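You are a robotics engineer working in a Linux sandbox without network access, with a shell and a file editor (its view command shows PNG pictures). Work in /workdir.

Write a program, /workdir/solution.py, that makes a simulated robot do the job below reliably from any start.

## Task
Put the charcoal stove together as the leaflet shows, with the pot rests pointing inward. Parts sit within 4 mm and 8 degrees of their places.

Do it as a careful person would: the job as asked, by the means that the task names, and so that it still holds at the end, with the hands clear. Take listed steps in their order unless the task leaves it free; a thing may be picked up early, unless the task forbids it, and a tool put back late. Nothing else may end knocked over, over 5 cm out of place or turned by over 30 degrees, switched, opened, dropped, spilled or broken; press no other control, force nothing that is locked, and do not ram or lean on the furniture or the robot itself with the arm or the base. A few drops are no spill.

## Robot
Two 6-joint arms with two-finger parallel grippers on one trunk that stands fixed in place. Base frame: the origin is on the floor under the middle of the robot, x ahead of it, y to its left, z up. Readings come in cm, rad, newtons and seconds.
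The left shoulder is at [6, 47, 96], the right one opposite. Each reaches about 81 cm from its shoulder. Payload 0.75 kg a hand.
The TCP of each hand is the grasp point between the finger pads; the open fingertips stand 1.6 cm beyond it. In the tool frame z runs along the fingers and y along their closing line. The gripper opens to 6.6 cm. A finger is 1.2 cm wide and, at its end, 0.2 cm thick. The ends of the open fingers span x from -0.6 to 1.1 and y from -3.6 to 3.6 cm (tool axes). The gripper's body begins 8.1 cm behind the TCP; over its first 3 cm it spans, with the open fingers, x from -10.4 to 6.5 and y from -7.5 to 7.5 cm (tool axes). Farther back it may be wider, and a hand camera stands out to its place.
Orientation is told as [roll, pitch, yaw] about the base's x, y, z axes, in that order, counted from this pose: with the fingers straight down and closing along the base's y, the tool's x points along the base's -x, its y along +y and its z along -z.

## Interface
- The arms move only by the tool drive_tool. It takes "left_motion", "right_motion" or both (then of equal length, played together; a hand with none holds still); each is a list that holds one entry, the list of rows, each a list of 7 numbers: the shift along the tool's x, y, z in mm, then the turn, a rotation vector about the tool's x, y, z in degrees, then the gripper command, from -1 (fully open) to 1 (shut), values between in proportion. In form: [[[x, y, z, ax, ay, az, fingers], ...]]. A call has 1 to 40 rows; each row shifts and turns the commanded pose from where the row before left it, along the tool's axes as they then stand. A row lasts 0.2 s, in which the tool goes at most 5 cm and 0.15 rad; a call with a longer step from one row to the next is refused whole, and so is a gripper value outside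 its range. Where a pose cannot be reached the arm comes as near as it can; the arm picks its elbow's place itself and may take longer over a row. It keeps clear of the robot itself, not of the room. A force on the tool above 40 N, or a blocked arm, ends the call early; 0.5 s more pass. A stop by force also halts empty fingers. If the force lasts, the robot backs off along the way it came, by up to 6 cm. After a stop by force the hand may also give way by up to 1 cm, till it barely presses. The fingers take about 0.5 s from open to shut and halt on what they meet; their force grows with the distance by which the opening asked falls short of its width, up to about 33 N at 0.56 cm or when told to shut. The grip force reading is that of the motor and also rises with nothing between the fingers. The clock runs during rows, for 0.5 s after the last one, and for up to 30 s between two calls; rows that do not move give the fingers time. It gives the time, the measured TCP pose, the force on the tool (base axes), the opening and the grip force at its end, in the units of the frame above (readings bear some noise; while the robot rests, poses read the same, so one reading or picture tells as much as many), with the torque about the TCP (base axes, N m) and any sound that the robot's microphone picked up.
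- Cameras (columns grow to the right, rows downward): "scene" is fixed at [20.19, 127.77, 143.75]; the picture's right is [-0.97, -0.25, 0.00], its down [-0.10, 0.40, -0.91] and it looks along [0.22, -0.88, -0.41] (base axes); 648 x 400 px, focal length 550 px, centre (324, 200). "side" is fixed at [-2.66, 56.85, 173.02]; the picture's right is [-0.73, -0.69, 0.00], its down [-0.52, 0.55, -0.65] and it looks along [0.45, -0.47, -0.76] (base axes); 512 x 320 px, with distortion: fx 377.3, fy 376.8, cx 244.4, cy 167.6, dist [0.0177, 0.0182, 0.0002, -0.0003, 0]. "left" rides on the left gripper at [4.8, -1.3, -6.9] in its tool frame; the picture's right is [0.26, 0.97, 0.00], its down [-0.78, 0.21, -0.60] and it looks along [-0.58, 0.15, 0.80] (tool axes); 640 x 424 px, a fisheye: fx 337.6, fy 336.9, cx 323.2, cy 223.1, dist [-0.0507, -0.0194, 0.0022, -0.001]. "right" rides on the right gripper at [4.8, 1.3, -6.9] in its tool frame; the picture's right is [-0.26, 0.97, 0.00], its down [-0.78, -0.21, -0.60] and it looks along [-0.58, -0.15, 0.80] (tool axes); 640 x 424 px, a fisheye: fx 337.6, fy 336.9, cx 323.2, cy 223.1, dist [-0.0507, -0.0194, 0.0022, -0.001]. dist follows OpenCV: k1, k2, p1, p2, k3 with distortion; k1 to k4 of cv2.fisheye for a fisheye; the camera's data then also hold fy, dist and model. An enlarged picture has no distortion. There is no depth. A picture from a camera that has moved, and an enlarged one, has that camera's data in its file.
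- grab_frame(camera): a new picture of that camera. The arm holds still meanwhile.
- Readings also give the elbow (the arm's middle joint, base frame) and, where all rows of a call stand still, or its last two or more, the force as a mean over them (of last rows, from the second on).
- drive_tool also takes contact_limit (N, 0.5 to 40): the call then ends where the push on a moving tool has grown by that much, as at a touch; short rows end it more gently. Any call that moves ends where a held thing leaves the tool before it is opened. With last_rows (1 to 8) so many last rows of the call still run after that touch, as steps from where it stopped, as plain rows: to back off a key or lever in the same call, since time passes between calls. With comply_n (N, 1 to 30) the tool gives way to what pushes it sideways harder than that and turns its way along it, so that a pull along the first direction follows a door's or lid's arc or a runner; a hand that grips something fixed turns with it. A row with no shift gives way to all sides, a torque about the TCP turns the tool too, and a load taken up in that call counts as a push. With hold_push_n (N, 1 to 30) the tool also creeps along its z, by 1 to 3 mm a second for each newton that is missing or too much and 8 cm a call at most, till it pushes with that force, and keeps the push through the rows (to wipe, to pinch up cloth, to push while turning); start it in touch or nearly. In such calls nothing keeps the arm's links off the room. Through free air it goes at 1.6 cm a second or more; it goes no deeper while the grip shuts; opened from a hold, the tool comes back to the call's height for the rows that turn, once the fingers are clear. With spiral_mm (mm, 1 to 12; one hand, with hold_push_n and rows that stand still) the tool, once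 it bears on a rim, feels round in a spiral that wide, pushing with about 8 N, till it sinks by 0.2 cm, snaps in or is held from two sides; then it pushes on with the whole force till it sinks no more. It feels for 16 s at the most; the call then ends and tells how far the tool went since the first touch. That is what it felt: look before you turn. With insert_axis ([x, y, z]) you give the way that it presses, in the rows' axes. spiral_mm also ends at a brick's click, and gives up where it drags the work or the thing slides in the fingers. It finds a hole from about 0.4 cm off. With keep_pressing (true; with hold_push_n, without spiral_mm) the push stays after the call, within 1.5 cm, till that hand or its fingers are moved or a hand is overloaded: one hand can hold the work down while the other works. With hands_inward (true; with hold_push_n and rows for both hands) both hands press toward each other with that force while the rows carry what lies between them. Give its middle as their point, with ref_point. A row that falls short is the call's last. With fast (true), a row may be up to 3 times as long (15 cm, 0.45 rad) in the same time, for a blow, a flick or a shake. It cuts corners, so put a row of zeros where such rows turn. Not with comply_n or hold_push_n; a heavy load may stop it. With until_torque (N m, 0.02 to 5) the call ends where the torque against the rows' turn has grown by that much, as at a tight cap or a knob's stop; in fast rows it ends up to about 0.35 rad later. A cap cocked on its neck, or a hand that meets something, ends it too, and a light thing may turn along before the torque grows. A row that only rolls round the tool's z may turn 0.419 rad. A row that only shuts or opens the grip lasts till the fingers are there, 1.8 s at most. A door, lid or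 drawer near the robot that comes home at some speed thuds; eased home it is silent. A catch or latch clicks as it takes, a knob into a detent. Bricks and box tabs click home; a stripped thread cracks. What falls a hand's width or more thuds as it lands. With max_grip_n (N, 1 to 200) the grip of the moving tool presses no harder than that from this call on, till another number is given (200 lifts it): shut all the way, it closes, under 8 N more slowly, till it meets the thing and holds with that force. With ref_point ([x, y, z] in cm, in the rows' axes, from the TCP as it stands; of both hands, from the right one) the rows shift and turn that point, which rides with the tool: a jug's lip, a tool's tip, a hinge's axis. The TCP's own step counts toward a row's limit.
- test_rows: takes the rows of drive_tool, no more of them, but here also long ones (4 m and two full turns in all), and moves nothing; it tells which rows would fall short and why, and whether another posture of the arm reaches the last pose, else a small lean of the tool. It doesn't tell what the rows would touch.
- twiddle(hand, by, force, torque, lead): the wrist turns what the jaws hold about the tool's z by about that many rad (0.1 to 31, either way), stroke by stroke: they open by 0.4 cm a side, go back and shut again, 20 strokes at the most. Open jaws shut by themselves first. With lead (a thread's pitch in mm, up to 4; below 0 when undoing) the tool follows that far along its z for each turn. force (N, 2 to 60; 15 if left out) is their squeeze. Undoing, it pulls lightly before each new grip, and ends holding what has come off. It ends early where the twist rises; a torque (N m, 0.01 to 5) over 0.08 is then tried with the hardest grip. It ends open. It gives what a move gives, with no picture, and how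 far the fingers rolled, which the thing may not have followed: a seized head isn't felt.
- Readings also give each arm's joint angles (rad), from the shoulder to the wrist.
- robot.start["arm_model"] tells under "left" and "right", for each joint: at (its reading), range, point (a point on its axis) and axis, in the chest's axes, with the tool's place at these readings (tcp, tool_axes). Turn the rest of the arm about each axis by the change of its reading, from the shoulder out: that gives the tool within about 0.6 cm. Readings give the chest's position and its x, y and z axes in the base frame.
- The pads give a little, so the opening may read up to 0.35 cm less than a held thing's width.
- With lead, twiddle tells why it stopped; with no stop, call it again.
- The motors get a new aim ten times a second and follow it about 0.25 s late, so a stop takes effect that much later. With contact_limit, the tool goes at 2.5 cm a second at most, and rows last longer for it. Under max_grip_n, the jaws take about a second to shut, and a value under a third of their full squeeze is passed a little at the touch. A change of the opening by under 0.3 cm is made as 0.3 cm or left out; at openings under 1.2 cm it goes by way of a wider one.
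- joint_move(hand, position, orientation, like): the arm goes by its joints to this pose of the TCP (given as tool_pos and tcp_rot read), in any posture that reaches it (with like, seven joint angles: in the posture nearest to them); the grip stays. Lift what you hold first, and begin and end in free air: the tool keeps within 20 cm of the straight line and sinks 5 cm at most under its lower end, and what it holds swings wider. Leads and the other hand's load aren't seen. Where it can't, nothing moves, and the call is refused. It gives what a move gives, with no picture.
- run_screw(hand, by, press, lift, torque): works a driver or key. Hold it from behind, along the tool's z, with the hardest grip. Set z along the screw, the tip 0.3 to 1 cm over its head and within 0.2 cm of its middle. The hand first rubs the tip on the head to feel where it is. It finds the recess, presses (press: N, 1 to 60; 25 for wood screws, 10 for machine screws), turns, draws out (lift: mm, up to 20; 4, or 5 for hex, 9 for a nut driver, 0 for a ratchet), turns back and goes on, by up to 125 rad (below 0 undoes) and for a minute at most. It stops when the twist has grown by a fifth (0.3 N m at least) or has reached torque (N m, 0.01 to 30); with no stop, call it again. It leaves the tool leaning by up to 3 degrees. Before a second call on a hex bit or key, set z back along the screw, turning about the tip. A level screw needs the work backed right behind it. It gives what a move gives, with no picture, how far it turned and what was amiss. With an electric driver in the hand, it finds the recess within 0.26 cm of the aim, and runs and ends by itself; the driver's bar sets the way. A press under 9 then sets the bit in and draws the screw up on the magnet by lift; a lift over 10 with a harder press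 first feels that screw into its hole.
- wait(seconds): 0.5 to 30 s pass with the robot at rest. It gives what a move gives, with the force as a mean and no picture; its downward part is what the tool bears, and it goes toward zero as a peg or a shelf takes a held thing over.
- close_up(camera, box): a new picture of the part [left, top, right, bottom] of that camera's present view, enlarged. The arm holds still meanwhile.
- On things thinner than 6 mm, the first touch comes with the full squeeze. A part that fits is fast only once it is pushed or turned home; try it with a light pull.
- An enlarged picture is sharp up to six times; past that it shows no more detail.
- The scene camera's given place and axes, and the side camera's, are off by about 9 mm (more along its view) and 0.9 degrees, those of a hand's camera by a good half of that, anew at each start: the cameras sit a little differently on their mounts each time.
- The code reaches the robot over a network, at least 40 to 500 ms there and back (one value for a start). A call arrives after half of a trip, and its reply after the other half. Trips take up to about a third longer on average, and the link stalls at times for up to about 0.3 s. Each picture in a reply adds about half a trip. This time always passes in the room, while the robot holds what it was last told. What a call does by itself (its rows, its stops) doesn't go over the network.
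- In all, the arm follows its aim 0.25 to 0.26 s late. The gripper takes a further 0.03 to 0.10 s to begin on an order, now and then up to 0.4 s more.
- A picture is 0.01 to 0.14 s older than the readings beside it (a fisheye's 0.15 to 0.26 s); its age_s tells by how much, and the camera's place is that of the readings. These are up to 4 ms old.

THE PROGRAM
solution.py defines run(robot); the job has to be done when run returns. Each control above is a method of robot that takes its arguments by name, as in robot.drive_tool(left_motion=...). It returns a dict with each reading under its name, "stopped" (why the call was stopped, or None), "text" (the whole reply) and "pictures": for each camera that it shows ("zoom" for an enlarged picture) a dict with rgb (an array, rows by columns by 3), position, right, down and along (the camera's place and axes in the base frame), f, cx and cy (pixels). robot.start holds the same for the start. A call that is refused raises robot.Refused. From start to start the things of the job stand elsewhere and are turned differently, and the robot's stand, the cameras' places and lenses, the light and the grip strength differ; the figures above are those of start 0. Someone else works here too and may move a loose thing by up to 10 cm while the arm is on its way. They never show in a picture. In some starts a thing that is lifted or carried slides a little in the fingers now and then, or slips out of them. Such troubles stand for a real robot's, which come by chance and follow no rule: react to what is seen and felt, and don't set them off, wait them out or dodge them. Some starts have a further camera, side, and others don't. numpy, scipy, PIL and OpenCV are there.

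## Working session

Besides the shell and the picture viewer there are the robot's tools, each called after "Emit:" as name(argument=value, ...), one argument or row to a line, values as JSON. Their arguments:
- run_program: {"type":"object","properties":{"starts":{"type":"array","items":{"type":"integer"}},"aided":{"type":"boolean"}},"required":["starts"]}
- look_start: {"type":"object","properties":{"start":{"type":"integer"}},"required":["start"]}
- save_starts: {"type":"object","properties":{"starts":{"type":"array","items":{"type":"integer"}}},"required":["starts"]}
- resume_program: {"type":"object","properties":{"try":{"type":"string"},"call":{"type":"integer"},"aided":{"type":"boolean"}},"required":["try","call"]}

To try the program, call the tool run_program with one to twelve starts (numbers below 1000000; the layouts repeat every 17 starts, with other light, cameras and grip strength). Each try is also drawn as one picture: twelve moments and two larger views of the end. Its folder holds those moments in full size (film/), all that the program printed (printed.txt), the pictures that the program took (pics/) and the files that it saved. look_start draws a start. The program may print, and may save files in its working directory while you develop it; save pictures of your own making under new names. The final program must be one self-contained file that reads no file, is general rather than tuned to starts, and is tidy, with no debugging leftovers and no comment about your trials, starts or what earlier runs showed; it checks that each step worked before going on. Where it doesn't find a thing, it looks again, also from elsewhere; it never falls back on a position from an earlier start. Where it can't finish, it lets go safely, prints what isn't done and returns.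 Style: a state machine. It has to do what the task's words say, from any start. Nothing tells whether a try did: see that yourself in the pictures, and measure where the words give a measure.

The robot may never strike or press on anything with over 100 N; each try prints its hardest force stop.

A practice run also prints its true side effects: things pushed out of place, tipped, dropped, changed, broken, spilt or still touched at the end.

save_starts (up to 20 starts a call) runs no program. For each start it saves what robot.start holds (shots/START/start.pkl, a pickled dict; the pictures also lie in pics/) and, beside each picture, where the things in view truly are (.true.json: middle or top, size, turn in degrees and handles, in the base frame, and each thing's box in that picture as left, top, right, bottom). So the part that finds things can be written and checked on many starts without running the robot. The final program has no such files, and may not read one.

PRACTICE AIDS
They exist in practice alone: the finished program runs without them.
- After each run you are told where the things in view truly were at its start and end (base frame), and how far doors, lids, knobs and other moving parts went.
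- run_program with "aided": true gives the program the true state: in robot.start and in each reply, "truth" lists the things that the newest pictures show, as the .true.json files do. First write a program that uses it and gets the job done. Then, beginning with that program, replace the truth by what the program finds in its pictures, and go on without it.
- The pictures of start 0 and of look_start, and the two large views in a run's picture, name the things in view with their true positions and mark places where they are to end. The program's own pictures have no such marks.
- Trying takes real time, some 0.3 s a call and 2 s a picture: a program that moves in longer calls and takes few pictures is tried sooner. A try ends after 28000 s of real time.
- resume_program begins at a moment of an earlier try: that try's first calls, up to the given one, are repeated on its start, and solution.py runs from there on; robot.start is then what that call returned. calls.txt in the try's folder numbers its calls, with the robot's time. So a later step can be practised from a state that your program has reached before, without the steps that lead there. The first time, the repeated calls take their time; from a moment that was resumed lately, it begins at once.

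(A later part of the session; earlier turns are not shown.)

```bash
cd /workdir; ls; wc -l src/*; cat dev/build.sh; cat src/10_geom.py src/20_shapes.py
```

```text
__pycache__
bak
dev
pics
runs
shots
solution.py
src
start0
  211 src/10_geom.py
   95 src/20_shapes.py
  216 src/30_vision.py
  192 src/40_arm.py
  132 src/50_kinds.py
  369 src/60_world.py
  205 src/70_plan.py
   63 src/75_station.py
  171 src/80_moves.py
  163 src/90_job.py
 1817 total
#!/bin/bash
# usage: [LIMIT=s] [STOP=expr] [RESUME="('011_start0',55)"] dev/build.sh [final]
cd /workdir; tar czf bak/src_$(date +%d%H%M%S).tgz src; cat src/*.py > solution.py
if [ "$1" != final ]; then cat dev/wrap.py $EXTRA >> solution.py; echo "LIMIT=${LIMIT:-2400}; STOP=\"${STOP}\"; RESUME=${RESUME:-None}" >> solution.py; fi
python3 -m py_compile solution.py && wc -l solution.py
import dataclasses
import functools
import itertools
import operator

import cv2
import numpy as np
from scipy import ndimage
from scipy.spatial import ConvexHull, KDTree
from scipy.spatial.transform import Rotation

inv, norm, rad = np.linalg.inv, np.linalg.norm, np.radians
first = operator.itemgetter(0)
X, Y, Z = np.eye(3)


# ---------------------------------------------------------------- poses

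def pose(R=None, p=None):
    T = np.eye(4)
    if R is not None:
        T[:3, :3] = R
    if p is not None:
        T[:3, 3] = p
    return T


def shift(x=0.0, y=0.0, z=0.0):
    return pose(p=(x, y, z))


def turn(axis, degrees):
    i, j = {"x": (1, 2), "y": (2, 0), "z": (0, 1)}[axis]
    c, s = np.cos(rad(degrees)), np.sin(rad(degrees))
    T = np.zeros(np.shape(c) + (4, 4)) + np.eye(4)
    T[..., i, i], T[..., i, j], T[..., j, i], T[..., j, j] = c, -s, s, c
    return T


def to_pose(step):
    """The pose of a step: a shift and a rotation vector."""
    return pose(Rotation.from_rotvec(step[3:]).as_matrix(), step[:3])


def to_step(T):
    return np.r_[T[:3, 3], Rotation.from_matrix(T[:3, :3]).as_rotvec()]


def adjoint(T):
    """Carries a small step in the frame T over to the frame that T is given in."""
    A = np.zeros((6, 6))
    A[:3, :3] = A[3:, 3:] = T[:3, :3]
    A[:3, 3:] = np.cross(T[:3, 3], T[:3, :3].T).T
    return A


def apply(T, points):
    return np.asarray(points, float) @ T[:3, :3].T + T[:3, 3]


def unit(v):
    return v / np.maximum(norm(v, axis=-1, keepdims=True), 1e-12)


def dot(a, b):
    return np.einsum("...i,...i->...", a, b)


def angle_between(A, B):
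    return np.degrees(np.arccos(np.clip((np.sum(A[:3, :3] * B[:3, :3]) - 1) / 2, -1, 1)))


def yaw_of(T):
    return np.degrees(np.arctan2(T[1, 0] - T[0, 1], T[0, 0] + T[1, 1]))


def tilt_of(T):
    return np.degrees(np.arccos(np.clip(T[2, 2], -1, 1)))


def blend(A, B, t):
    R = A[:3, :3] @ Rotation.from_rotvec(t * to_step(inv(A) @ B)[3:]).as_matrix()
    return pose(R, (1 - t) * A[:3, 3] + t * B[:3, 3])


# ---------------------------------------------------------------- shapes

class Shape:
    """A rigid body: triangles that hide things, and edges to look for in pictures.

    An edge holds its two ends and the normals of its two faces. A sharp edge
    shows from all sides, a smooth one only as an outline.
    """

    def __init__(self, triangles, edges, sharp, rounding):
        self.triangles, self.edges, self.sharp, self.rounding = triangles, edges, sharp, rounding

    def at(self, T):
        edges = self.edges @ T[:3, :3].T
        edges[:, :2] += T[:3, 3]
        return Shape(apply(T, self.triangles), edges, self.sharp, self.rounding)

    def mirrored(self):
        image = self.at(np.diag([1.0, -1, 1, 1]))
        return Shape(image.triangles[:, ::-1], image.edges, self.sharp, self.rounding)

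    def without_edges(self, where=lambda x, y, z: np.ones(len(x), bool)):
        keep = ~where(*self.edges[:, :2].mean(1).T)
        return Shape(self.triangles, self.edges[keep], self.sharp[keep], self.rounding[keep])

    def smoothed(self, where=lambda x, y, z: True):
        blunt = np.asarray(where(*self.edges[:, :2].mean(1).T))
        return Shape(self.triangles, self.edges, self.sharp & ~blunt, self.rounding)

    def on_edges(self, which, share, outline, eye):
        """Points along some edges, where they show to the eye once the edges are rounded off."""
        a, b, n1, n2 = self.edges[which].transpose(1, 0, 2)
        points, out = b + (a - b) * share[:, None], n1 + n2
        grazing = unit(np.cross(b - a, eye - points))
        bulge = np.where(outline[:, None], grazing * np.sign(dot(grazing, out))[:, None], unit(out))
        return points + self.rounding[which, None] * (bulge - out / np.maximum(1 + dot(n1, n2), 0.3)[:, None])

    def surface(self, count):
        """Points spread over the surface, and the normals there."""
        a, b, c = self.triangles.transpose(1, 0, 2)
        normals = np.cross(b - a, c - a)
        area = np.cumsum(norm(normals, axis=1))
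        i = np.searchsorted(area, (np.arange(count) + 0.5) * area[-1] / count)
        u, v = (np.arange(count)[:, None] * step % 1 for step in (0.754878, 0.569840))
        u, v = np.where(u + v > 1, (1 - u, 1 - v), (u, v))
        return a[i] + u * (b - a)[i] + v * (c - a)[i], unit(normals[i])


def union(*shapes):
    return Shape(*(np.concatenate([getattr(s, field) for s in shapes])
                   for field in ("triangles", "edges", "sharp", "rounding")))


def loft(rings, closed=False, rounding=0.0):
    """The solid whose cross-sections are these polygons."""
    rings = np.asarray(rings, float)
    n, m = rings.shape[:2]
    corners = rings.reshape(-1, 3)
    faces = [[i * m + j, i * m + (j + 1) % m, (i + 1) % n * m + (j + 1) % m, (i + 1) % n * m + j]
             for i in range(n if closed else n - 1) for j in range(m)]
    if not closed:
        faces += [list(range(m))[::-1], list(range((n - 1) * m, n * m))]
    triangles = corners[[(f[0], f[k], f[k + 1]) for f in faces for k in range(1, len(f) - 1)]]
    outward = int(np.sign(np.linalg.det(triangles).sum()))
    spots = corners[[[f[k * len(f) // 4] for k in range(4)] for f in faces]]
    normals = outward * unit(np.cross(spots[:, 2] - spots[:, 0], spots[:, 3] - spots[:, 1]))
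    sides = {}
    for face, normal in zip(faces, normals):
        for ends in zip(face, face[1:] + face[:1]):
            sides.setdefault(tuple(sorted(ends)), []).append(normal)
    edges = np.array([[corners[a], corners[b], *pair] for (a, b), pair in sides.items()])
    sharp = dot(edges[:, 2], edges[:, 3]) < 0.85
    return Shape(triangles[:, ::outward], edges, sharp, rounding * sharp)


def prism(outline, z, rounding=0.0):
    return loft([[(x, y, level) for x, y in outline] for level in z], rounding=rounding)


def box(x, y, z, rounding=0.0):
    """Each extent is a pair of limits or one half width."""
    x, y, z = ((-e, e) if np.isscalar(e) else e for e in (x, y, z))
    return prism([(x[0], y[0]), (x[1], y[0]), (x[1], y[1]), (x[0], y[1])], z, rounding)


def lathe(profile, sweep=360, steps=48):
    """A closed (radius, z) profile swept about z, evenly to both sides of x."""
    whole = sweep == 360
    angles = rad(np.linspace(-sweep / 2, sweep / 2, steps + 1))[:steps + (not whole)]
    return loft([[(r * np.cos(a), r * np.sin(a), z) for r, z in profile] for a in angles], closed=whole)


def spindle(profile, steps=20):
    """A solid turned about z, from its (radius, z) outline."""
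    angles = np.arange(steps) * 2 * np.pi / steps
    return loft([[(r * np.cos(a), r * np.sin(a), z) for a in angles] for r, z in profile])


def bent_rod(path, radius):
    """A round rod along a plane path."""
    path = np.asarray(path, float)
    legs = unit(np.diff(path, axis=0))
    along = unit(np.r_[legs[:1], legs] + np.r_[legs, legs[-1:]])
    up = unit(np.cross(legs[0], legs[1]))
    angles = np.arange(12) * np.pi / 6
    return loft([[p + radius * (np.cos(a) * up + np.sin(a) * np.cross(up, d)) for a in angles]
                 for p, d in zip(path, along)]).smoothed()


def hidden(points, triangles, margin=0.12):
    """Which points lie behind any of the triangles, as seen from the origin."""
    if not len(points) or not len(triangles):
        return np.zeros(len(points), bool)
    slopes, corners = points[:, :2] / points[:, 2:], triangles.transpose(1, 0, 2)
    flat, depth = corners[..., :2], corners[..., 2:]
    corners = corners[:, ~((flat < depth * slopes.min(0)).all(0) | (flat > depth * slopes.max(0)).all(0)).any(1)]
    weights = np.cross(np.roll(corners, -1, 0), np.roll(corners, -2, 0))
    volumes = dot(weights[0], corners[0])
    facing = volumes < -1e-7
    weights = (weights[:, facing].transpose(0, 2, 1) / volumes[facing]).astype(np.float32)
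    points = (points - margin * unit(points)).astype(np.float32)
    found = []
    for chunk in np.array_split(points, len(points) // 256 + 1):
        a, b, c = chunk @ weights
        found.append(((np.minimum(np.minimum(a, b), c) >= 0) & (a + b + c > 1)).any(1))
    return np.concatenate(found)


# ---------------------------------------------------------------- the stove's parts (cm)

def body_shape():
    """The origin is on the bench under the axis; the mouth faces -x."""
    shell = lathe([(10.21, 1.8), (10.21, 2.2), (10.17, 2.2), (8.05, 8.69), (10.06, 14.28), (10.32, 14.5), (10.32, 14.61),
                   (10.25, 14.72), (10.1, 14.79), (10.0, 14.45), (7.79, 8.61), (5.97, 8.61), (6.07, 8.05), (5.02, 8.05),
                   (5.02, 1.8)]).smoothed(lambda x, y, z: z > 14)
    pieces = [shell.without_edges(lambda x, y, z: (z < 7) & ((np.hypot(x, y) < 6) | (x < 0) & (abs(y) < 5))),
              box((-12.27, -8), 4.42, (5.88, 6.17), 0.04), box((-13.1, -8), 5.18, (1.8, 2.2), 0.04)]
    cheek = [box((-12.27, -8), (4.15, 4.42), (2.2, 5.88)).without_edges(),
             box((-13.1, -12.8), (4.2, 5.18), (2.2, 6.17), 0.06),
             box((-12.8, -12.27), (4.92, 5.18), (2.2, 6.17), 0.06),
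             box((-12.27, -12.01), (4.2, 5.18), (2.2, 6.17), 0.06)]
    leg = np.array([(2.93, 9.23, 12.35), (2.93, 12.53, 11.48), (2.52, 13.21, 11.35), (1.94, 13.58, 11.28)])
    side = union(*cheek, bent_rod(np.r_[leg, leg[::-1] * (-1, 1, 1)], 0.29))
    socket = loft([[(11.26 + x * half, y * half, z) for x, y in ((-1, -1), (1, -1), (1, 1), (-1, 1))]
                   for half, z in ((0.83, 11.33), (0.83, 14.68), (0.74, 14.68), (0.54, 14.29))])
    rib = loft([[(6.86, y, 8.61), (8.67, y, 13.69), (9.88, y, 14.62), (7.74, y, 8.61)] for y in (-0.19, 0.19)])
    third = union(socket, rib, spindle([(0.7, 0), (0.7, 1.8)], 12).at(shift(8.07)))
    return union(*pieces, side, side.mirrored(), *(third.at(turn("z", a)) for a in (0, 120, 240)))


def pan_shapes():
    """The tray and its knob, which faces -x."""
    def outline(inset, z):
        half = [(-6.18 + inset, 3.85 - inset), (5.86 - 0.4 * inset, 3.85 - inset), (6.8 - inset, 3.27 - 0.4 * inset)]
        return [(x, -y, z) for x, y in half] + [(x, y, z) for x, y in half[::-1]]
    floor = loft([outline(0, 0), outline(0, 0.25)]).without_edges(lambda x, y, z: z > 0)
    walls = loft([outline(0, 0.25), outline(0, 2.38), outline(0.27, 2.38), outline(0.27, 0.29)])
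    knob = spindle([(0.8, -10.4), (1.1, -10.1), (1.1, -8.2), (0.89, -8.0), (0.4, -8.0), (0.4, -6.18)])
    return union(floor, walls), knob.at(shift(z=1.27) @ turn("y", 90))


def shutter_shapes():
    """The plate, across x, and its knob."""
    outline = [(0.6, 2.2), (0.6, 0.3), (0.9, 0), (4.39, 0), (4.7, 0.47), (4.7, 2.2)]
    leg = loft([[(x, y, z) for y, z in outline] for x in (-0.15, 0.15)]).without_edges(lambda x, y, z: z > 2)
    plate = box(0.15, 4.7, (2.2, 5.61), 0.03).without_edges(lambda x, y, z: z < 3)
    notch = box(0.15, 0.6, (2.15, 5), 0.03).without_edges(lambda x, y, z: z > 3)
    return union(plate, notch, leg, leg.mirrored()), box(0.69, 1.08, (5.64, 7.4), 0.17)


def grate_shape():
    """The bars and the lug run along y."""
    bars = [box((x - 0.37, x + 0.37), np.sqrt(5.3 ** 2 - x * x), (0, 0.65), 0.06)
            .without_edges(lambda x, y, z: abs(y) > 1) for x in 1.72 * np.arange(-2, 3)]
    ring = lathe([(5.0, 0), (5.8, 0), (5.8, 0.65), (5.0, 0.65)], steps=32)
    return union(ring, box(0.49, 1.6, (0.65, 2.46), 0.11), *bars)


def lining_shape():
    """The origin is on the cone's axis; the lining lies about +x."""
    return lathe([(5.68, 0), (7.58, 0), (10.25, 7.39), (10.05, 7.6), (8.63, 7.59)], 113.5, 16)


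def rest_shape():
    """The origin is the peg's tip; the arm points along -x."""
    return union(box(0.49, 0.49, (0, 5.04), 0.09), box((-5.6, 0.49), 0.6, (5.04, 6.4), 0.1))


def shutter_stand_shape():
    return union(box(2.2, 6, (0, 1.15), 0.05), box((0.22, 1.19), 4, (1.15, 2.95), 0.05),
                 box((-1.19, -0.22), 4, (1.15, 2.95), 0.05))


def rest_stand_shape():
    return union(box(2.4, 10, (0, 1.15), 0.05), box(1.4, 8, (1.15, 4.05), 0.05))


@functools.cache
def fingers_shape(opening):
    """Both fingers in the tool's frame."""
    blade = loft([[(x0, y0, z), (x1, y0, z), (x1, y1, z), (x0, y1, z)] for x0, x1, y0, y1, z in FINGER_SECTIONS])
    finger = blade.without_edges(lambda x, y, z: z < -3.5).at(shift(y=opening / 2))
    return union(finger, finger.mirrored())


FINGER_SECTIONS = [(-0.14, 0.85, 0, 0.13, 1.6), (-1.09, 1.38, 0.26, 1.35, -1.1), (-2.04, 1.91, 0.51, 2.52, -3.8),
                   (-2.4, 2.75, 0.5, 2.52, -4.8), (-2.5, 2.88, 0.5, 2.52, -5.3), (-2.5, 2.7, 0.5, 2.52, -5.9),
                   (-2.5, 2.0, 0.5, 2.52, -8.1)]


@functools.cache
def hand_balls(opening):
    """Balls that fill out the hand: the middle of each in the tool's frame, and its radius."""
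    sections, balls = np.array(FINGER_SECTIONS[::-1]), []
    for z in (1.5, 0.9, 0.1, -0.9, -2.1, -3.6, -5.2, -7):
        x0, x1, y0, y1 = (np.interp(z, sections[:, 4], sections[:, k]) for k in range(4))
        r = (y1 - y0) / 2
        balls += [(x, side * (opening / 2 + y0 + r), z, 1.2 * r) for x in (x0 + r, x1 - r) for side in (1, -1)]
    rail = [(x, y, -9.7, 2.1) for x in (-1.4, 1.4) for y in (-6, -3, 0, 3, 6)]
    cameras = [(x, y, z, r) for x, z, r in ((4.9, -8.4, 2.0), (-5, -12, 2.6), (-8.2, -12.2, 2.8)) for y in (-1.3, 1.3)]
    return np.array(balls + rail + cameras + [(0, 0, -14, 4), (0, 0, -20, 4.5)])
```

```bash
cd /workdir; cat src/30_vision.py
```

```text
# ---------------------------------------------------------------- pictures

WOOD, GREY, RED = range(3)
DIRECTIONS = 8


def clearance(mask):
    """How far each pixel is from the mask."""
    return cv2.distanceTransform((~mask).astype(np.uint8), cv2.DIST_L2, 5).clip(0, 1000)


def bell(offsets, widths):
    return np.exp(-0.5 * (offsets / widths[:, None]) ** 2)


class View:
    """A fisheye picture of a hand's camera."""

    def __init__(self, picture, wood=None):
        self.rgb = picture["rgb"]
        self.size = np.array(self.rgb.shape[1::-1])
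        self.focal = np.array([picture["f"], picture["fy"]])
        self.centre = np.array([picture["cx"], picture["cy"]]) - 0.5
        self.lens = np.r_[picture["dist"][::-1], 1]
        axes = np.c_[picture["right"], picture["down"], picture["along"]]
        self.pose = pose(Rotation.from_matrix(axes).as_matrix(), picture["position"])
        self.tone = cv2.GaussianBlur(self.rgb.astype(np.float32) + 20, (0, 0), 0.7)
        rows, columns = np.indices(self.rgb.shape[:2])
        self.covered = np.hypot(columns - self.centre[0], rows - self.centre[1]) > 0.94 * self.focal[0]
        self.covered[:3] = self.covered[-3:] = self.covered[:, :3] = self.covered[:, -3:] = True
        smooth = cv2.GaussianBlur(np.log(self.rgb.astype(np.float32) + 6), (0, 0), 1.2)
        self.chroma = smooth[..., ::2] - smooth[..., 1:2]
        self.wood = wood

    def commonest_chroma(self, points):
        pixels = self.project(points)
        sample = self.read(self.chroma, pixels[~self.read(self.covered, pixels)])
        alike = norm(sample[:, None] - sample, axis=2) < 0.06
        warm = sample @ (1, -1) >= np.percentile(sample @ (1, -1), 55)
        return np.median(sample[alike[np.argmax(alike.sum(1) * warm)]], axis=0)

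    def colours(self):
        red, blue = (self.chroma - self.wood).transpose(2, 0, 1)
        return np.select([red > 0.19, blue - red > 0.24], [RED, GREY], WOOD)

    def colour_gaps(self):
        return [clearance(self.colours == colour) for colour in (WOOD, GREY, RED)]

    def edge_maps(self):
        """How near an edge of each direction is, at half size: a coarse map and a fine one."""
        tone = cv2.GaussianBlur(np.log(self.tone), (0, 0), 0.9)
        gx, gy = cv2.Sobel(tone, -1, 1, 0) / 8, cv2.Sobel(tone, -1, 0, 1) / 8
        power, angle = cv2.cartToPolar(dot(gx, gx) - dot(gy, gy), 2 * dot(gx, gy))
        strength = power / (power + 0.05 ** 2)
        layers = []
        for k in range(DIRECTIONS):
            off = abs((angle * (DIRECTIONS / 2 / np.pi) - k + DIRECTIONS / 2) % DIRECTIONS - DIRECTIONS / 2)
            layers.append(cv2.resize(strength * np.clip(1.5 - off, 0, 1), None, fx=0.5, fy=0.5,
                                     interpolation=cv2.INTER_AREA))
        coarse = np.array([cv2.GaussianBlur(cv2.dilate(a, np.ones((5, 5))), (0, 0), 2) for a in layers])
        fine = np.array([cv2.GaussianBlur(a, (0, 0), 1) for a in layers])
        return coarse - coarse.mean(0) / 2, fine - fine.mean(0) / 2

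    def project(self, points):
        radius = np.maximum(np.hypot(points[..., :1], points[..., 1:2]), 1e-9)
        angle = np.minimum(np.arctan2(radius, points[..., 2:]), 1.4)
        return points[..., :2] * (angle * np.polyval(self.lens, angle ** 2) / radius) * self.focal + self.centre

    def rays(self, pixels):
        flat = (pixels - self.centre) / self.focal
        angles = np.linspace(0, 1.4, 200)
        angle = np.interp(norm(flat, axis=-1, keepdims=True), angles * np.polyval(self.lens, angles ** 2), angles)
        return np.concatenate([unit(flat) * np.sin(angle), np.cos(angle)], axis=-1)

    def read(self, image, pixels):
        spot = np.clip(np.rint(pixels).astype(int), 0, self.size - 1)
        return image[spot[..., 1], spot[..., 0]]

    def shadow(self, triangles, margin):
        """The pixels that these triangles cover."""
        triangles = triangles[(np.linalg.det(triangles) < 0) & (unit(triangles)[..., 2].max(1, initial=0) > 0.3)]
        steps = np.linspace(0, 1, 8, endpoint=False)[:, None]
        loops = triangles[:, :, None] * (1 - steps) + np.roll(triangles, -1, 1)[:, :, None] * steps
        mask = np.zeros(self.covered.shape, np.uint8)
        for loop in np.rint(self.project(loops.reshape(-1, 24, 3))).astype(np.int32):
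            cv2.fillPoly(mask, [loop], 1)
        return cv2.dilate(mask, np.ones((2 * margin + 1,) * 2, np.uint8)) > 0

    def cover(self, triangles, margin):
        self.covered |= self.shadow(triangles, margin)

    def shows(self, points, screens):
        seen = ~self.read(self.covered, self.project(points))
        seen[seen] = ~hidden(points[seen], screens)
        return seen

    def flow(self, T, points):
        """The pixels of a thing's points, and how they move with a small step of the thing."""
        seen = apply(T, points)
        pixels = self.project(seen)
        slope = np.stack([(self.project(seen + 1e-4 * T[:3, i]) - pixels) / 1e-4 for i in range(3)], axis=-1)
        return pixels, np.concatenate([slope, np.cross(points[:, None], slope)], axis=-1)


class Trace:
    """The points on a shape's edges that a view shows when the shape has the pose T before the camera."""

    def __init__(self, view, shape, T, screens, count):
        eye = inv(T)[:3, 3]
        a, b, n1, n2 = shape.edges.transpose(1, 0, 2)
        facing = dot(n1, eye - a) > 0
        outline = facing != (dot(n2, eye - a) > 0)
        length = norm(view.project(apply(T, a)) - view.project(apply(T, b)), axis=1)
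        ends = np.cumsum(length * (outline | shape.sharp & facing))
        self.spacing = max(3.0, ends[-1] / count)
        marks = np.arange(self.spacing / 2, ends[-1], self.spacing)
        i = np.searchsorted(ends, marks)
        share = (ends[i] - marks) / length[i]
        seen = view.shows(apply(T, b[i] + (a - b)[i] * share[:, None]), np.r_[apply(T, shape.triangles), screens])
        i = i[seen]
        self.marks = i, share[seen], outline[i], eye
        self.view, self.points = view, shape.on_edges(*self.marks)
        self.pixels, self.flow = view.flow(T, self.points)
        self.normals = unit(dot(self.flow[..., :3], (b - a)[i, None]))[:, ::-1] * (1, -1)
        self.across = dot(self.flow.transpose(0, 2, 1), self.normals[:, None])
        self.weights = np.where(outline[i], 1.0, 0.5)
        self.vagueness = (0.012 + 0.4 * shape.rounding[i] * ~outline[i]) * norm(self.across[:, :3], axis=1)

    def support(self, steps, edge_map):
        """How well the points lie on edges after each of these steps."""
        moved = (steps.astype(np.float32) @ self.flow.reshape(-1, 6).T.astype(np.float32)).reshape(len(steps), -1, 2)
        spot = ((moved + self.pixels.astype(np.float32) + 0.5) / 2).astype(np.int32)
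        layer = np.rint(np.arctan2(self.normals[:, 1], self.normals[:, 0]) * DIRECTIONS / np.pi).astype(int)
        found = edge_map[layer % DIRECTIONS, spot[..., 1].clip(0, edge_map.shape[1] - 1),
                         spot[..., 0].clip(0, edge_map.shape[2] - 1)]
        return found @ self.weights / self.weights.sum()

    def crossings(self, reach):
        """The offsets and strengths of the picture's edges across each point."""
        offsets = np.arange(-reach - 1, reach + 1.01, 0.5)
        lines = self.pixels[:, None] + self.normals[:, None] * offsets[:, None]
        tangents = self.normals[:, None, ::-1] * (-1, 1)
        profile = np.mean([cv2.remap(self.view.tone, (lines + k * tangents).astype(np.float32), None,
                                     cv2.INTER_CUBIC, borderMode=cv2.BORDER_REPLICATE) for k in range(-2, 3)], 0)
        change = profile[:, 2:] - profile[:, :-2]
        slope, contrast = norm(change, axis=2), norm(change / np.maximum(profile[:, 1:-1], 20), axis=2)[:, 1:-1]
        before, here, after = slope[:, :-2], slope[:, 1:-1], slope[:, 2:]
        exact = offsets[2:-2] + np.clip((before - after) / np.minimum(before - 2 * here + after, -1e-9), -1, 1) / 4
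        strength = (here > before) * (here >= after) * (contrast > 0.02) * contrast ** 2 / (contrast ** 2 + 0.045 ** 2)
        best = np.argsort(-strength, axis=1)[:, :5]
        return np.take_along_axis(exact, best, 1), np.take_along_axis(strength, best, 1)


class Match:
    """A shape's pose before the camera, drawn onto the picture's edges from a pose near it."""

    def __init__(self, view, shape, start, guess, spread, screens, reaches=(7, 4, 3)):
        self.pose, self.score, self.length, self.surprise = start, 0.0, 0.0, 0.0
        belief = inv(spread)
        for reach in reaches:
            trace = Trace(view, shape, self.pose, screens, 900 if reach == reaches[-1] else 400)
            if len(trace.points) < 8:
                return
            offsets, strengths = trace.crossings(reach)
            J, step, back = trace.across, np.zeros(6), to_step(inv(self.pose) @ guess)
            for width in np.hypot(np.geomspace(reach / 2, max(reach / 5, 0.75), 6)[:, None], trace.vagueness):
                pull = strengths * bell(offsets - (J @ step)[:, None], width)
                total = pull.sum(1)
                weight = min(1.0, trace.spacing / 20) / (total + 0.25) / width ** 2
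                information = J.T @ (J * (weight * total)[:, None])
                gradient = J.T @ (weight * (pull * offsets).sum(1))
                step = np.linalg.solve(information + belief, gradient + belief @ back)
            self.pose = self.pose @ to_pose(step)
        agreement = (strengths * bell(offsets - (J @ step)[:, None], np.hypot(1.25, trace.vagueness))).max(1)
        self.score = agreement @ trace.weights / trace.weights.sum()
        self.length, self.middle = len(agreement) * trace.spacing, trace.points.mean(0)
        self.information, self.gradient = information, gradient - information @ step
        self.surprise = (step - back) @ belief @ (step - back)


def likely_poses(view, shape, guess, spread, screens, count):
    """Scatters poses about a guess, breeds those that lie best on edges, and gives the best distinct ones."""
    trace = Trace(view, shape, guess, screens, 300)
    if len(trace.points) < 8:
        return []
    random = np.random.default_rng(0)
    metric = trace.across.T @ trace.across / len(trace.points)
    doubt = np.sqrt(np.trace(metric @ spread))
    if doubt < 1.5:
        return []
    belief = inv(2 * spread)
    coarse, fine = view.edge_maps
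    steps = random.normal(size=(int(np.clip(15 * doubt ** 2, 300, 5000)), 6)) @ np.linalg.cholesky(2 * spread).T
    for edge_map, scatter in ((coarse, 3.0), (coarse, 1.5), (fine, 0.7), (fine, None)):
        worth = trace.support(steps, edge_map) - 0.004 * dot(steps @ belief, steps)
        ranked, parents = steps[np.argsort(-worth)[:400]], []
        while len(ranked) and len(parents) < (16 if scatter else count):
            parents.append(ranked[0])
            apart = ranked - ranked[0]
            ranked = ranked[dot(apart @ metric, apart) > 9]
        steps = np.array(parents)
        if scatter:
            noise = random.normal(size=(len(steps), 40, 6)) @ np.linalg.cholesky(inv(belief + metric / scatter ** 2)).T
            steps = np.r_[steps, (steps[:, None] + noise).reshape(-1, 6)]
    return [guess @ to_pose(step) for step in steps]


def best_match(view, shape, guess, spread, screens, count=3):
    matches = [Match(view, shape, start, guess, spread, screens)
               for start in [guess] + likely_poses(view, shape, guess, spread, screens, count)]
    return max(matches, key=lambda match: match.score - 0.003 * match.surprise)
```

```bash
cd /workdir; cat src/40_arm.py src/50_kinds.py
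```

```text
# ---------------------------------------------------------------- arms

UPPER_ARM, FOREARM, HAND, ELBOW_OFFSET = 30.594, 30.0, 19.98, 0.1974
JOINT_RANGE = np.array([[-3.054, -1.815, 0.035, -3.054, -1.833, -3.054], [3.054, 1.222, 3.107, 3.054, 2.199, 3.054]])
JOINT_STIFFNESS = np.array([4300.0, 26500, 22700, 7800, 3700, 1040])  # N cm a radian
JOINT_PLAY = np.array([0.006, 0.011, 0.008, 0.003, 0.003, 0.006])
FULLY_OPEN = 6.6


class Trouble(Exception):
    """A step didn't go as planned."""


class Missing(Trouble):
    def __init__(self, thing):
        super().__init__("the %s isn't where it was" % thing.kind.name)
        self.thing = thing


class Arm:
    """One arm's kinematics, and how far its joints trail their command."""

    def __init__(self, name, reply):
        self.name, self.sign = name, 1 if name == "right" else -1
        self.shoulder = np.array([6.0, -47 * self.sign, 96])
        self.read(reply)
        self.command, self.asked_opening = self.read_pose, FULLY_OPEN
        self.lag = np.c_[np.zeros(6), JOINT_PLAY]
        self.lag_doubt = np.tile(np.diag([0.02, 0.003]) ** 2, (6, 1, 1))
        self.heading, self.load, self.travel = np.zeros(6), 0.0, 0.0

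    def read(self, reply):
        R = Rotation.from_euler("xyz", reply[self.name + "_tcp_rot"]).as_matrix()
        self.read_pose = pose(R * (-1, 1, -1), reply[self.name + "_tool_pos"])
        self.q = np.delete(reply[self.name + "_joint angles"], 2)
        miss = self.read_pose - self.tool(self.q)
        J = self.jacobian(self.q)[:3]
        self.q += np.linalg.solve(J.T @ J + 10 * np.eye(6), J.T @ miss[:3, 3])
        self.opening = reply[self.name + "_grip_width"]

    def frames(self, q):
        """The frames after each joint, and last the tool's."""
        q = np.asarray(q) * (self.sign, 1, 1, self.sign, 1, self.sign) + (0, ELBOW_OFFSET, -ELBOW_OFFSET, 0, 0, 0)
        T, frames = shift(*self.shoulder), []
        for k, (axis, length) in enumerate(zip("zyyzyz", (0, 0, UPPER_ARM, FOREARM, 0, 0))):
            T = T @ shift(z=length) @ turn(axis, np.degrees(q[..., k]))
            frames.append(T)
        return frames + [T @ shift(z=HAND)]

    def tool(self, q):
        return self.frames(q)[-1]

    def jacobian(self, q):
        """The shift and turn of the TCP, in base axes, for a turn of each joint."""
        frames = np.array(self.frames(q))
        axes = frames[range(6), :3, [2, 1, 1, 2, 1, 2]] * np.array([self.sign, 1, 1, self.sign, 1, self.sign])[:, None]
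        return np.c_[np.cross(axes, frames[6, :3, 3] - frames[:6, :3, 3]), axes].T

    def weight_torque(self, q):
        """The joints' torque under a newton's weight at the TCP."""
        frames = self.frames(q)
        levers = [np.cross(frames[6][..., :3, 3] - frames[k][..., :3, 3], frames[k][..., :3, axis])[..., 2]
                  for k, axis in enumerate((2, 1, 1, 2, 1, 2))]
        return np.stack(levers, axis=-1) * (self.sign, 1, 1, self.sign, 1, self.sign)

    def joints(self, T):
        """The joint angles for tool poses."""
        x, y, z = np.moveaxis(T[..., :3, :3], -1, 0)
        wrist = T[..., :3, 3] - HAND * z - self.shoulder
        elbow = np.arccos(np.clip((dot(wrist, wrist) - UPPER_ARM ** 2 - FOREARM ** 2) / (2 * UPPER_ARM * FOREARM), -1, 1))
        lift = (np.arctan2(norm(wrist[..., :2], axis=-1), wrist[..., 2])
                - np.arctan2(FOREARM * np.sin(elbow), UPPER_ARM + FOREARM * np.cos(elbow)))
        out, slant = unit(wrist * (1, 1, 0)), (lift + elbow)[..., None]
        along, under = out * np.sin(slant) + Z * np.cos(slant), out * np.cos(slant) - Z * np.sin(slant)
        return np.stack([self.sign * np.arctan2(out[..., 1], out[..., 0]), lift - ELBOW_OFFSET, elbow + ELBOW_OFFSET,
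                         self.sign * np.arctan2(dot(np.cross(Z, out), z), dot(under, z)),
                         np.arccos(np.clip(dot(along, z), -1, 1)),
                         self.sign * np.arctan2(dot(along, y), -dot(along, x))], axis=-1)

    def raised(self, q, height):
        """The posture with the tool that much higher, drawn toward the shoulder as far as the reach asks."""
        T = shift(z=height) @ self.tool(q)
        wrist = T[:3, 3] - HAND * T[:3, 2] - self.shoulder
        excess = norm(wrist[:2]) - np.sqrt(max(59 ** 2 - wrist[2] ** 2, 100))
        return self.joints(shift(*-max(excess, 0) * unit(wrist[:2])) @ T)

    def rows(self, path):
        """Rows that lead each joint along a path, ahead of it by as much as it trails."""
        rows, self.heading = [], np.zeros(6)
        sags = self.lag[:, 0] - self.load * self.weight_torque(path) / JOINT_STIFFNESS
        for q, ahead, sag in zip(path, np.r_[path[1:], path[-1:]], sags):
            self.heading = np.clip(self.heading + (ahead - q) / 0.0015, -1, 1)
            target = self.tool(q + sag + self.heading * self.lag[:, 1])
            step = to_step(inv(self.command) @ target)
            step /= max(1.0, norm(step[:3]) / 4.8, norm(step[3:]) / 0.145)
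            rows.append([*(10 * step[:3]).tolist(), *np.degrees(step[3:]).tolist(), self.finger_command()])
            self.command = self.command @ to_pose(step)
        return rows

    def finger_command(self):
        return float(1 - 2 * self.asked_opening / FULLY_OPEN)

    def learn(self, target):
        """Corrects each joint's sag and play by how far it has come to rest off its target."""
        h = np.c_[np.ones(6), self.heading]
        spread = dot(self.lag_doubt, h[:, None])
        gain = spread / (dot(spread, h) + 0.0015 ** 2 / (0.02 + self.heading ** 2))[:, None]
        self.lag += gain * np.clip(target - self.q, -0.03, 0.03)[:, None]
        self.lag = np.clip(self.lag, (-0.05, 0), (0.05, 0.025))
        self.lag_doubt -= gain[:, :, None] * spread[:, None]


def within_range(q):
    return np.clip(q, JOINT_RANGE[0] + (0.02, 0.05, 0.38, 0.02, 0.02, 0.02), JOINT_RANGE[1] - 0.02)


def strain(q):
    """How awkward postures are; infinite where they are out of reach or too near a limit."""
    room = np.minimum(q - JOINT_RANGE[0], JOINT_RANGE[1] - q).min(-1)
    elbow, wrist = q[..., 2] - ELBOW_OFFSET, q[..., 4]
    cost = (8 * np.maximum(0.7 - elbow, 0) + 8 * np.maximum(0.45 - wrist, 0) + 4 * np.maximum(0.25 - room, 0)
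            + 0.15 * q[..., 3] ** 2)
    return np.where((room > 0.04) & (elbow > 0.3) & (wrist > 0.15) & (abs(q[..., 3]) < 2.2), cost, np.inf)


class Rig:
    """Drives both arms."""

    def __init__(self, robot):
        self.robot = robot
        self.arms = [Arm(name, robot.start) for name in ("right", "left")]

    def send(self, rows):
        reply = self.robot.drive_tool(**{arm.name + "_motion": [some] for arm, some in rows.items()})
        for arm in self.arms:
            arm.read(reply)
        fault = reply["stopped"] or next((key for key in reply if "as far as" in key), None)
        if fault:
            for arm in rows:
                self.rebase(arm)
            raise Trouble(fault)

    def rebase(self, arm):
        """Makes the command known again after a call that was cut short."""
        arm.command = arm.read_pose
        target = arm.tool(arm.q + arm.lag[:, 0] - arm.load * arm.weight_torque(arm.q) / JOINT_STIFFNESS)
        orientation = Rotation.from_matrix(target[:3, :3] * (-1, 1, -1)).as_euler("xyz")
        try:
            reply = self.robot.joint_move(hand=arm.name, position=target[:3, 3].tolist(),
                                          orientation=orientation.tolist(), like=np.insert(arm.q, 2, 0).tolist())
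        except self.robot.Refused:
            return
        arm.read(reply)
        arm.command = arm.read_pose if reply["stopped"] else target

    def move(self, routes, speed=20.0, free=True):
        """Takes each arm through its postures, at some cm a second; free says that it ends in free air."""
        corners = {arm: np.vstack([arm.q, route]) for arm, route in routes.items()}
        count = max(map(len, corners.values()))
        fine = np.linspace(0, count - 1, 20 * (count - 1) + 1)
        paths = {arm: resample(q, np.linspace(0, count - 1, len(q)), fine) for arm, q in corners.items()}
        times = np.r_[0, np.cumsum(np.max([row_times(arm.tool(q), speed) for arm, q in paths.items()], axis=0))]
        beats = np.convolve(np.ones(int(times[-1]) + 1), np.ones(3 if times[-1] > 2 and speed > 8 else 1))
        moments = np.r_[0, np.cumsum(beats) / beats.sum(), 1] * times[-1]
        rows = {arm: arm.rows(resample(q, times, moments)) for arm, q in paths.items()}
        for arm, q in paths.items():
            way = norm(np.diff(q, axis=0), axis=1).sum()
            arm.travel += way
            arm.lag_doubt += np.diag([0.001 ** 2 + (0.015 * way) ** 2, 0.0005 ** 2 + (0.001 * way) ** 2])
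        for start in range(0, len(moments), 40):
            self.send({arm: some[start:start + 40] for arm, some in rows.items()})
        if free:
            for arm, q in paths.items():
                arm.learn(q[-1])

    def set_fingers(self, openings):
        for arm, opening in openings.items():
            arm.asked_opening = min(opening, FULLY_OPEN)
        self.send({arm: [[0.0] * 6 + [arm.finger_command()]] * 2 for arm in openings})


def resample(path, times, moments):
    return np.stack([np.interp(moments, times, column) for column in path.T], axis=1)


def row_times(poses, speed):
    """How many rows each step between these poses takes."""
    steps = np.diff(poses, axis=0)
    turns = norm(steps[:, :3, :3], axis=(1, 2)) / np.sqrt(2)
    return np.maximum(norm(steps[:, :3, 3], axis=1) / min(0.2 * speed, 3.0), turns / 0.105) + 1e-9


# ---------------------------------------------------------------- how the parts are held, and where they go

CELL, FIELD_MARGIN = 0.2, 1.6


def pinches(point, closing, approach, width, beyond, tilts, cost=lambda tilt, camera: 0.0):
    """Grasps of a point with the fingertips some way beyond it, tilted about the closing line.

    Each is the tool's pose, the width held and a cost, which may depend on the side that the camera is on.
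    """
    grasps = []
    for tilt, side in itertools.product(tilts, (1, -1)):
        z = Rotation.from_rotvec(rad(tilt) * closing).apply(approach)
        camera = np.cross(side * closing, z)
        tool = pose(np.c_[camera, side * closing, z], point) @ shift(-0.35, 0, beyond - 1.6)
        grasps.append((tool, width, (tilt / 45) ** 2 + cost(tilt, camera)))
    return grasps


class Kind:
    """What is known beforehand of one kind of thing.

    seats are its places in the body's frame. way holds the poses, counted from a seat, by which it gets there:
    the one that it comes from, the last one in free air and the one where it is let go.
    """

    def __init__(self, name, colour, shape, trim=None, weight=0.0, grasps=(), seats=(), way=(), twins=(0,),
                 lookalikes=(), tolerance=0.1):
        self.name, self.colour, self.weight = name, colour, weight
        self.shape = union(shape, trim) if trim else shape
        self.skin, self.skin_normals = shape.surface(160)
        self.points = self.shape.surface(250)[0]
        corners = self.shape.triangles.reshape(-1, 3)
        self.low, self.high = corners.min(0), corners.max(0)
        self.middle = (self.low + self.high) / 2
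        self.radius = norm(corners - self.middle, axis=1).max()
        self.grasps, self.widths, self.grasp_costs = (np.array([g[k] for g in grasps]) for k in range(3))
        self.seats, self.way, self.twins = list(seats), np.array(way), turn("z", np.array(twins))
        self.lookalikes, self.tolerance = lookalikes, tolerance
        self.focus = self.grasps[:, :3, 3].mean(0) if self.seats else self.middle

    def field(self):
        empty = np.ones(((self.high - self.low + 2 * FIELD_MARGIN) / CELL).astype(int) + 1, bool)
        points = self.shape.surface(int(1000 * self.radius ** 2))[0]
        empty[tuple(np.rint((points - self.low + FIELD_MARGIN) / CELL).astype(int).T)] = False
        return ndimage.distance_transform_edt(empty, return_distances=False, return_indices=True).astype(np.int16)

    def distance(self, points):
        """How far points, given in the thing's frame, are from its surface."""
        cells = (points - self.low + FIELD_MARGIN) / CELL
        i, j, k = np.clip(np.rint(cells).astype(int), 0, np.array(self.field.shape[1:]) - 1).T
        return CELL * norm(cells - self.field[:, i, j, k].T, axis=-1)

    def lies(self):
        """The poses in which it can lie on a level top with its middle over the origin; upright comes first."""
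        triangles = self.shape.triangles
        volumes = np.linalg.det(triangles)
        centre = volumes @ triangles.sum(1) / 4 / volumes.sum()
        hull = ConvexHull(triangles.reshape(-1, 3) - centre)
        downs = [-Z]
        for face, plane in zip(hull.points[hull.simplices], hull.equations):
            down = plane[:3]
            if np.linalg.lstsq(face.T, down, rcond=None)[0].min() > -1e-6 and (np.array(downs) @ down).max() < 0.96:
                downs.append(down)
        lies = []
        for down in downs:
            T = pose(Rotation.align_vectors([-Z], [down])[0].as_matrix())
            lies.append(shift(*-apply(T, self.middle)[:2], -apply(T, triangles)[..., 2].min()) @ T)
        return np.array(lies)


def lining_grasps():
    grasps = []
    for offset in (0, -12, 12, -25, 25, -40, 40):
        wall = turn("z", offset) @ shift(9.42, 0, 7.58) @ turn("y", 20.6)
        grasps += pinches(apply(wall, -0.9 * Z), wall[:3, 0], -wall[:3, 2], 1.62, 0.6, range(-60, 61, 15),
                          lambda tilt, camera: (offset / 20) ** 2)
    return grasps


def handle_grasps():
    """The grasps of the handle at +y."""
    grasps = []
    for lean in (0, 15, 30, 45):
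        bar = turn("x", -lean)
        grasps += pinches((-1.0, 13.62, 11.3), bar[:3, 1], -bar[:3, 2], 0.68, 1.0, range(-45, 31, 15),
                          lambda tilt, camera: (lean / 45) ** 2)
    return grasps


BODY = Kind("body", GREY, body_shape(), weight=12.0, grasps=handle_grasps(), lookalikes=turn("z", range(60, 360, 60)))
PAN = Kind("ash pan", GREY, *pan_shapes(), weight=1.0, tolerance=0.25, lookalikes=turn("z", [180]),
           grasps=pinches((-9.3, 0, 1.3), Y, -Z, 2.2, 0.5, range(-60, 31, 10),
                          lambda tilt, camera: 3.0 * (camera[0] > 0)),
           seats=[shift(-5.6, 0, 2.04)], way=[shift(-16.5, 0, 2.5), shift(-15.2, 0, 0.6), shift(0, 0, 0.3)])
SHUTTER = Kind("shutter", RED, union(*shutter_shapes()), weight=0.7, tolerance=0.06, twins=(0, 180),
               grasps=pinches((0, 0, 6.7), Y, -Z, 2.2, 0.55, range(-60, 61, 10),
                              lambda tilt, camera: 3.0 * (camera[2] > 0.01)),
               seats=[shift(-12.64, 0, 2.04)], way=[shift(-1.5, 0, 7), shift(z=4.45), shift(z=0.3)])
GRATE = Kind("grate", GREY, grate_shape(), weight=2.5, twins=(0, 180), lookalikes=turn("z", range(15, 180, 15)),
             grasps=pinches((0, 0, 1.8), X, -Z, 1.0, 0.6, range(-40, 41, 10))
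             + pinches((0, 0, 1.8), Y, -Z, 3.14, 0.6, range(-40, 41, 10), lambda tilt, camera: 1.0),
             seats=[shift(z=7.97)], way=[shift(z=9), shift(z=1.3), shift(z=0.0)])
LINING = Kind("lining", RED, lining_shape(), weight=3.0, tolerance=0.15, grasps=lining_grasps(),
              seats=[turn("z", a) @ shift(z=8.57) for a in (60, 180, 300)],
              way=[shift(z=10), shift(z=8.3), shift(z=0.8)])
REST = Kind("pot rest", GREY, rest_shape(), weight=0.7,
            grasps=pinches((-0.6, 0, 5.85), Y, -Z, 1.2, 0.5, range(-50, 51, 10),
                           lambda tilt, camera: 3.0 * (camera[0] < 0)),
            seats=[turn("z", a) @ shift(11.26, 0, 11.4) for a in (0, 120, 240)],
            way=[shift(0.8, 0, 7), shift(z=3.7), shift(z=0.5)])
SHUTTER_STAND = Kind("shutter's stand", WOOD, shutter_stand_shape())
REST_STAND = Kind("pot rests' stand", WOOD, rest_stand_shape())


class Rack(Kind):
    """A stand with the parts that come in it."""

    def __init__(self, stand, part, places):
        super().__init__(stand.name, part.colour, union(*(part.shape.at(T) for T in places)), stand.shape)
        self.stand, self.part, self.places, self.twins = stand, part, places, part.twins
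        self.lookalikes = [shift(2 * part.middle[0]) @ turn("z", 180)]


LAID_OUT = [BODY, LINING, LINING, LINING, GRATE, PAN, Rack(SHUTTER_STAND, SHUTTER, [shift(z=1.2)]),
            Rack(REST_STAND, REST, [shift(0.08, y, 1.17) @ turn("y", -3) for y in (-6, 0, 6)])]
LEAFLET = [PAN, SHUTTER, GRATE, LINING, REST]
FROM_ABOVE = [GRATE, LINING, REST]
```

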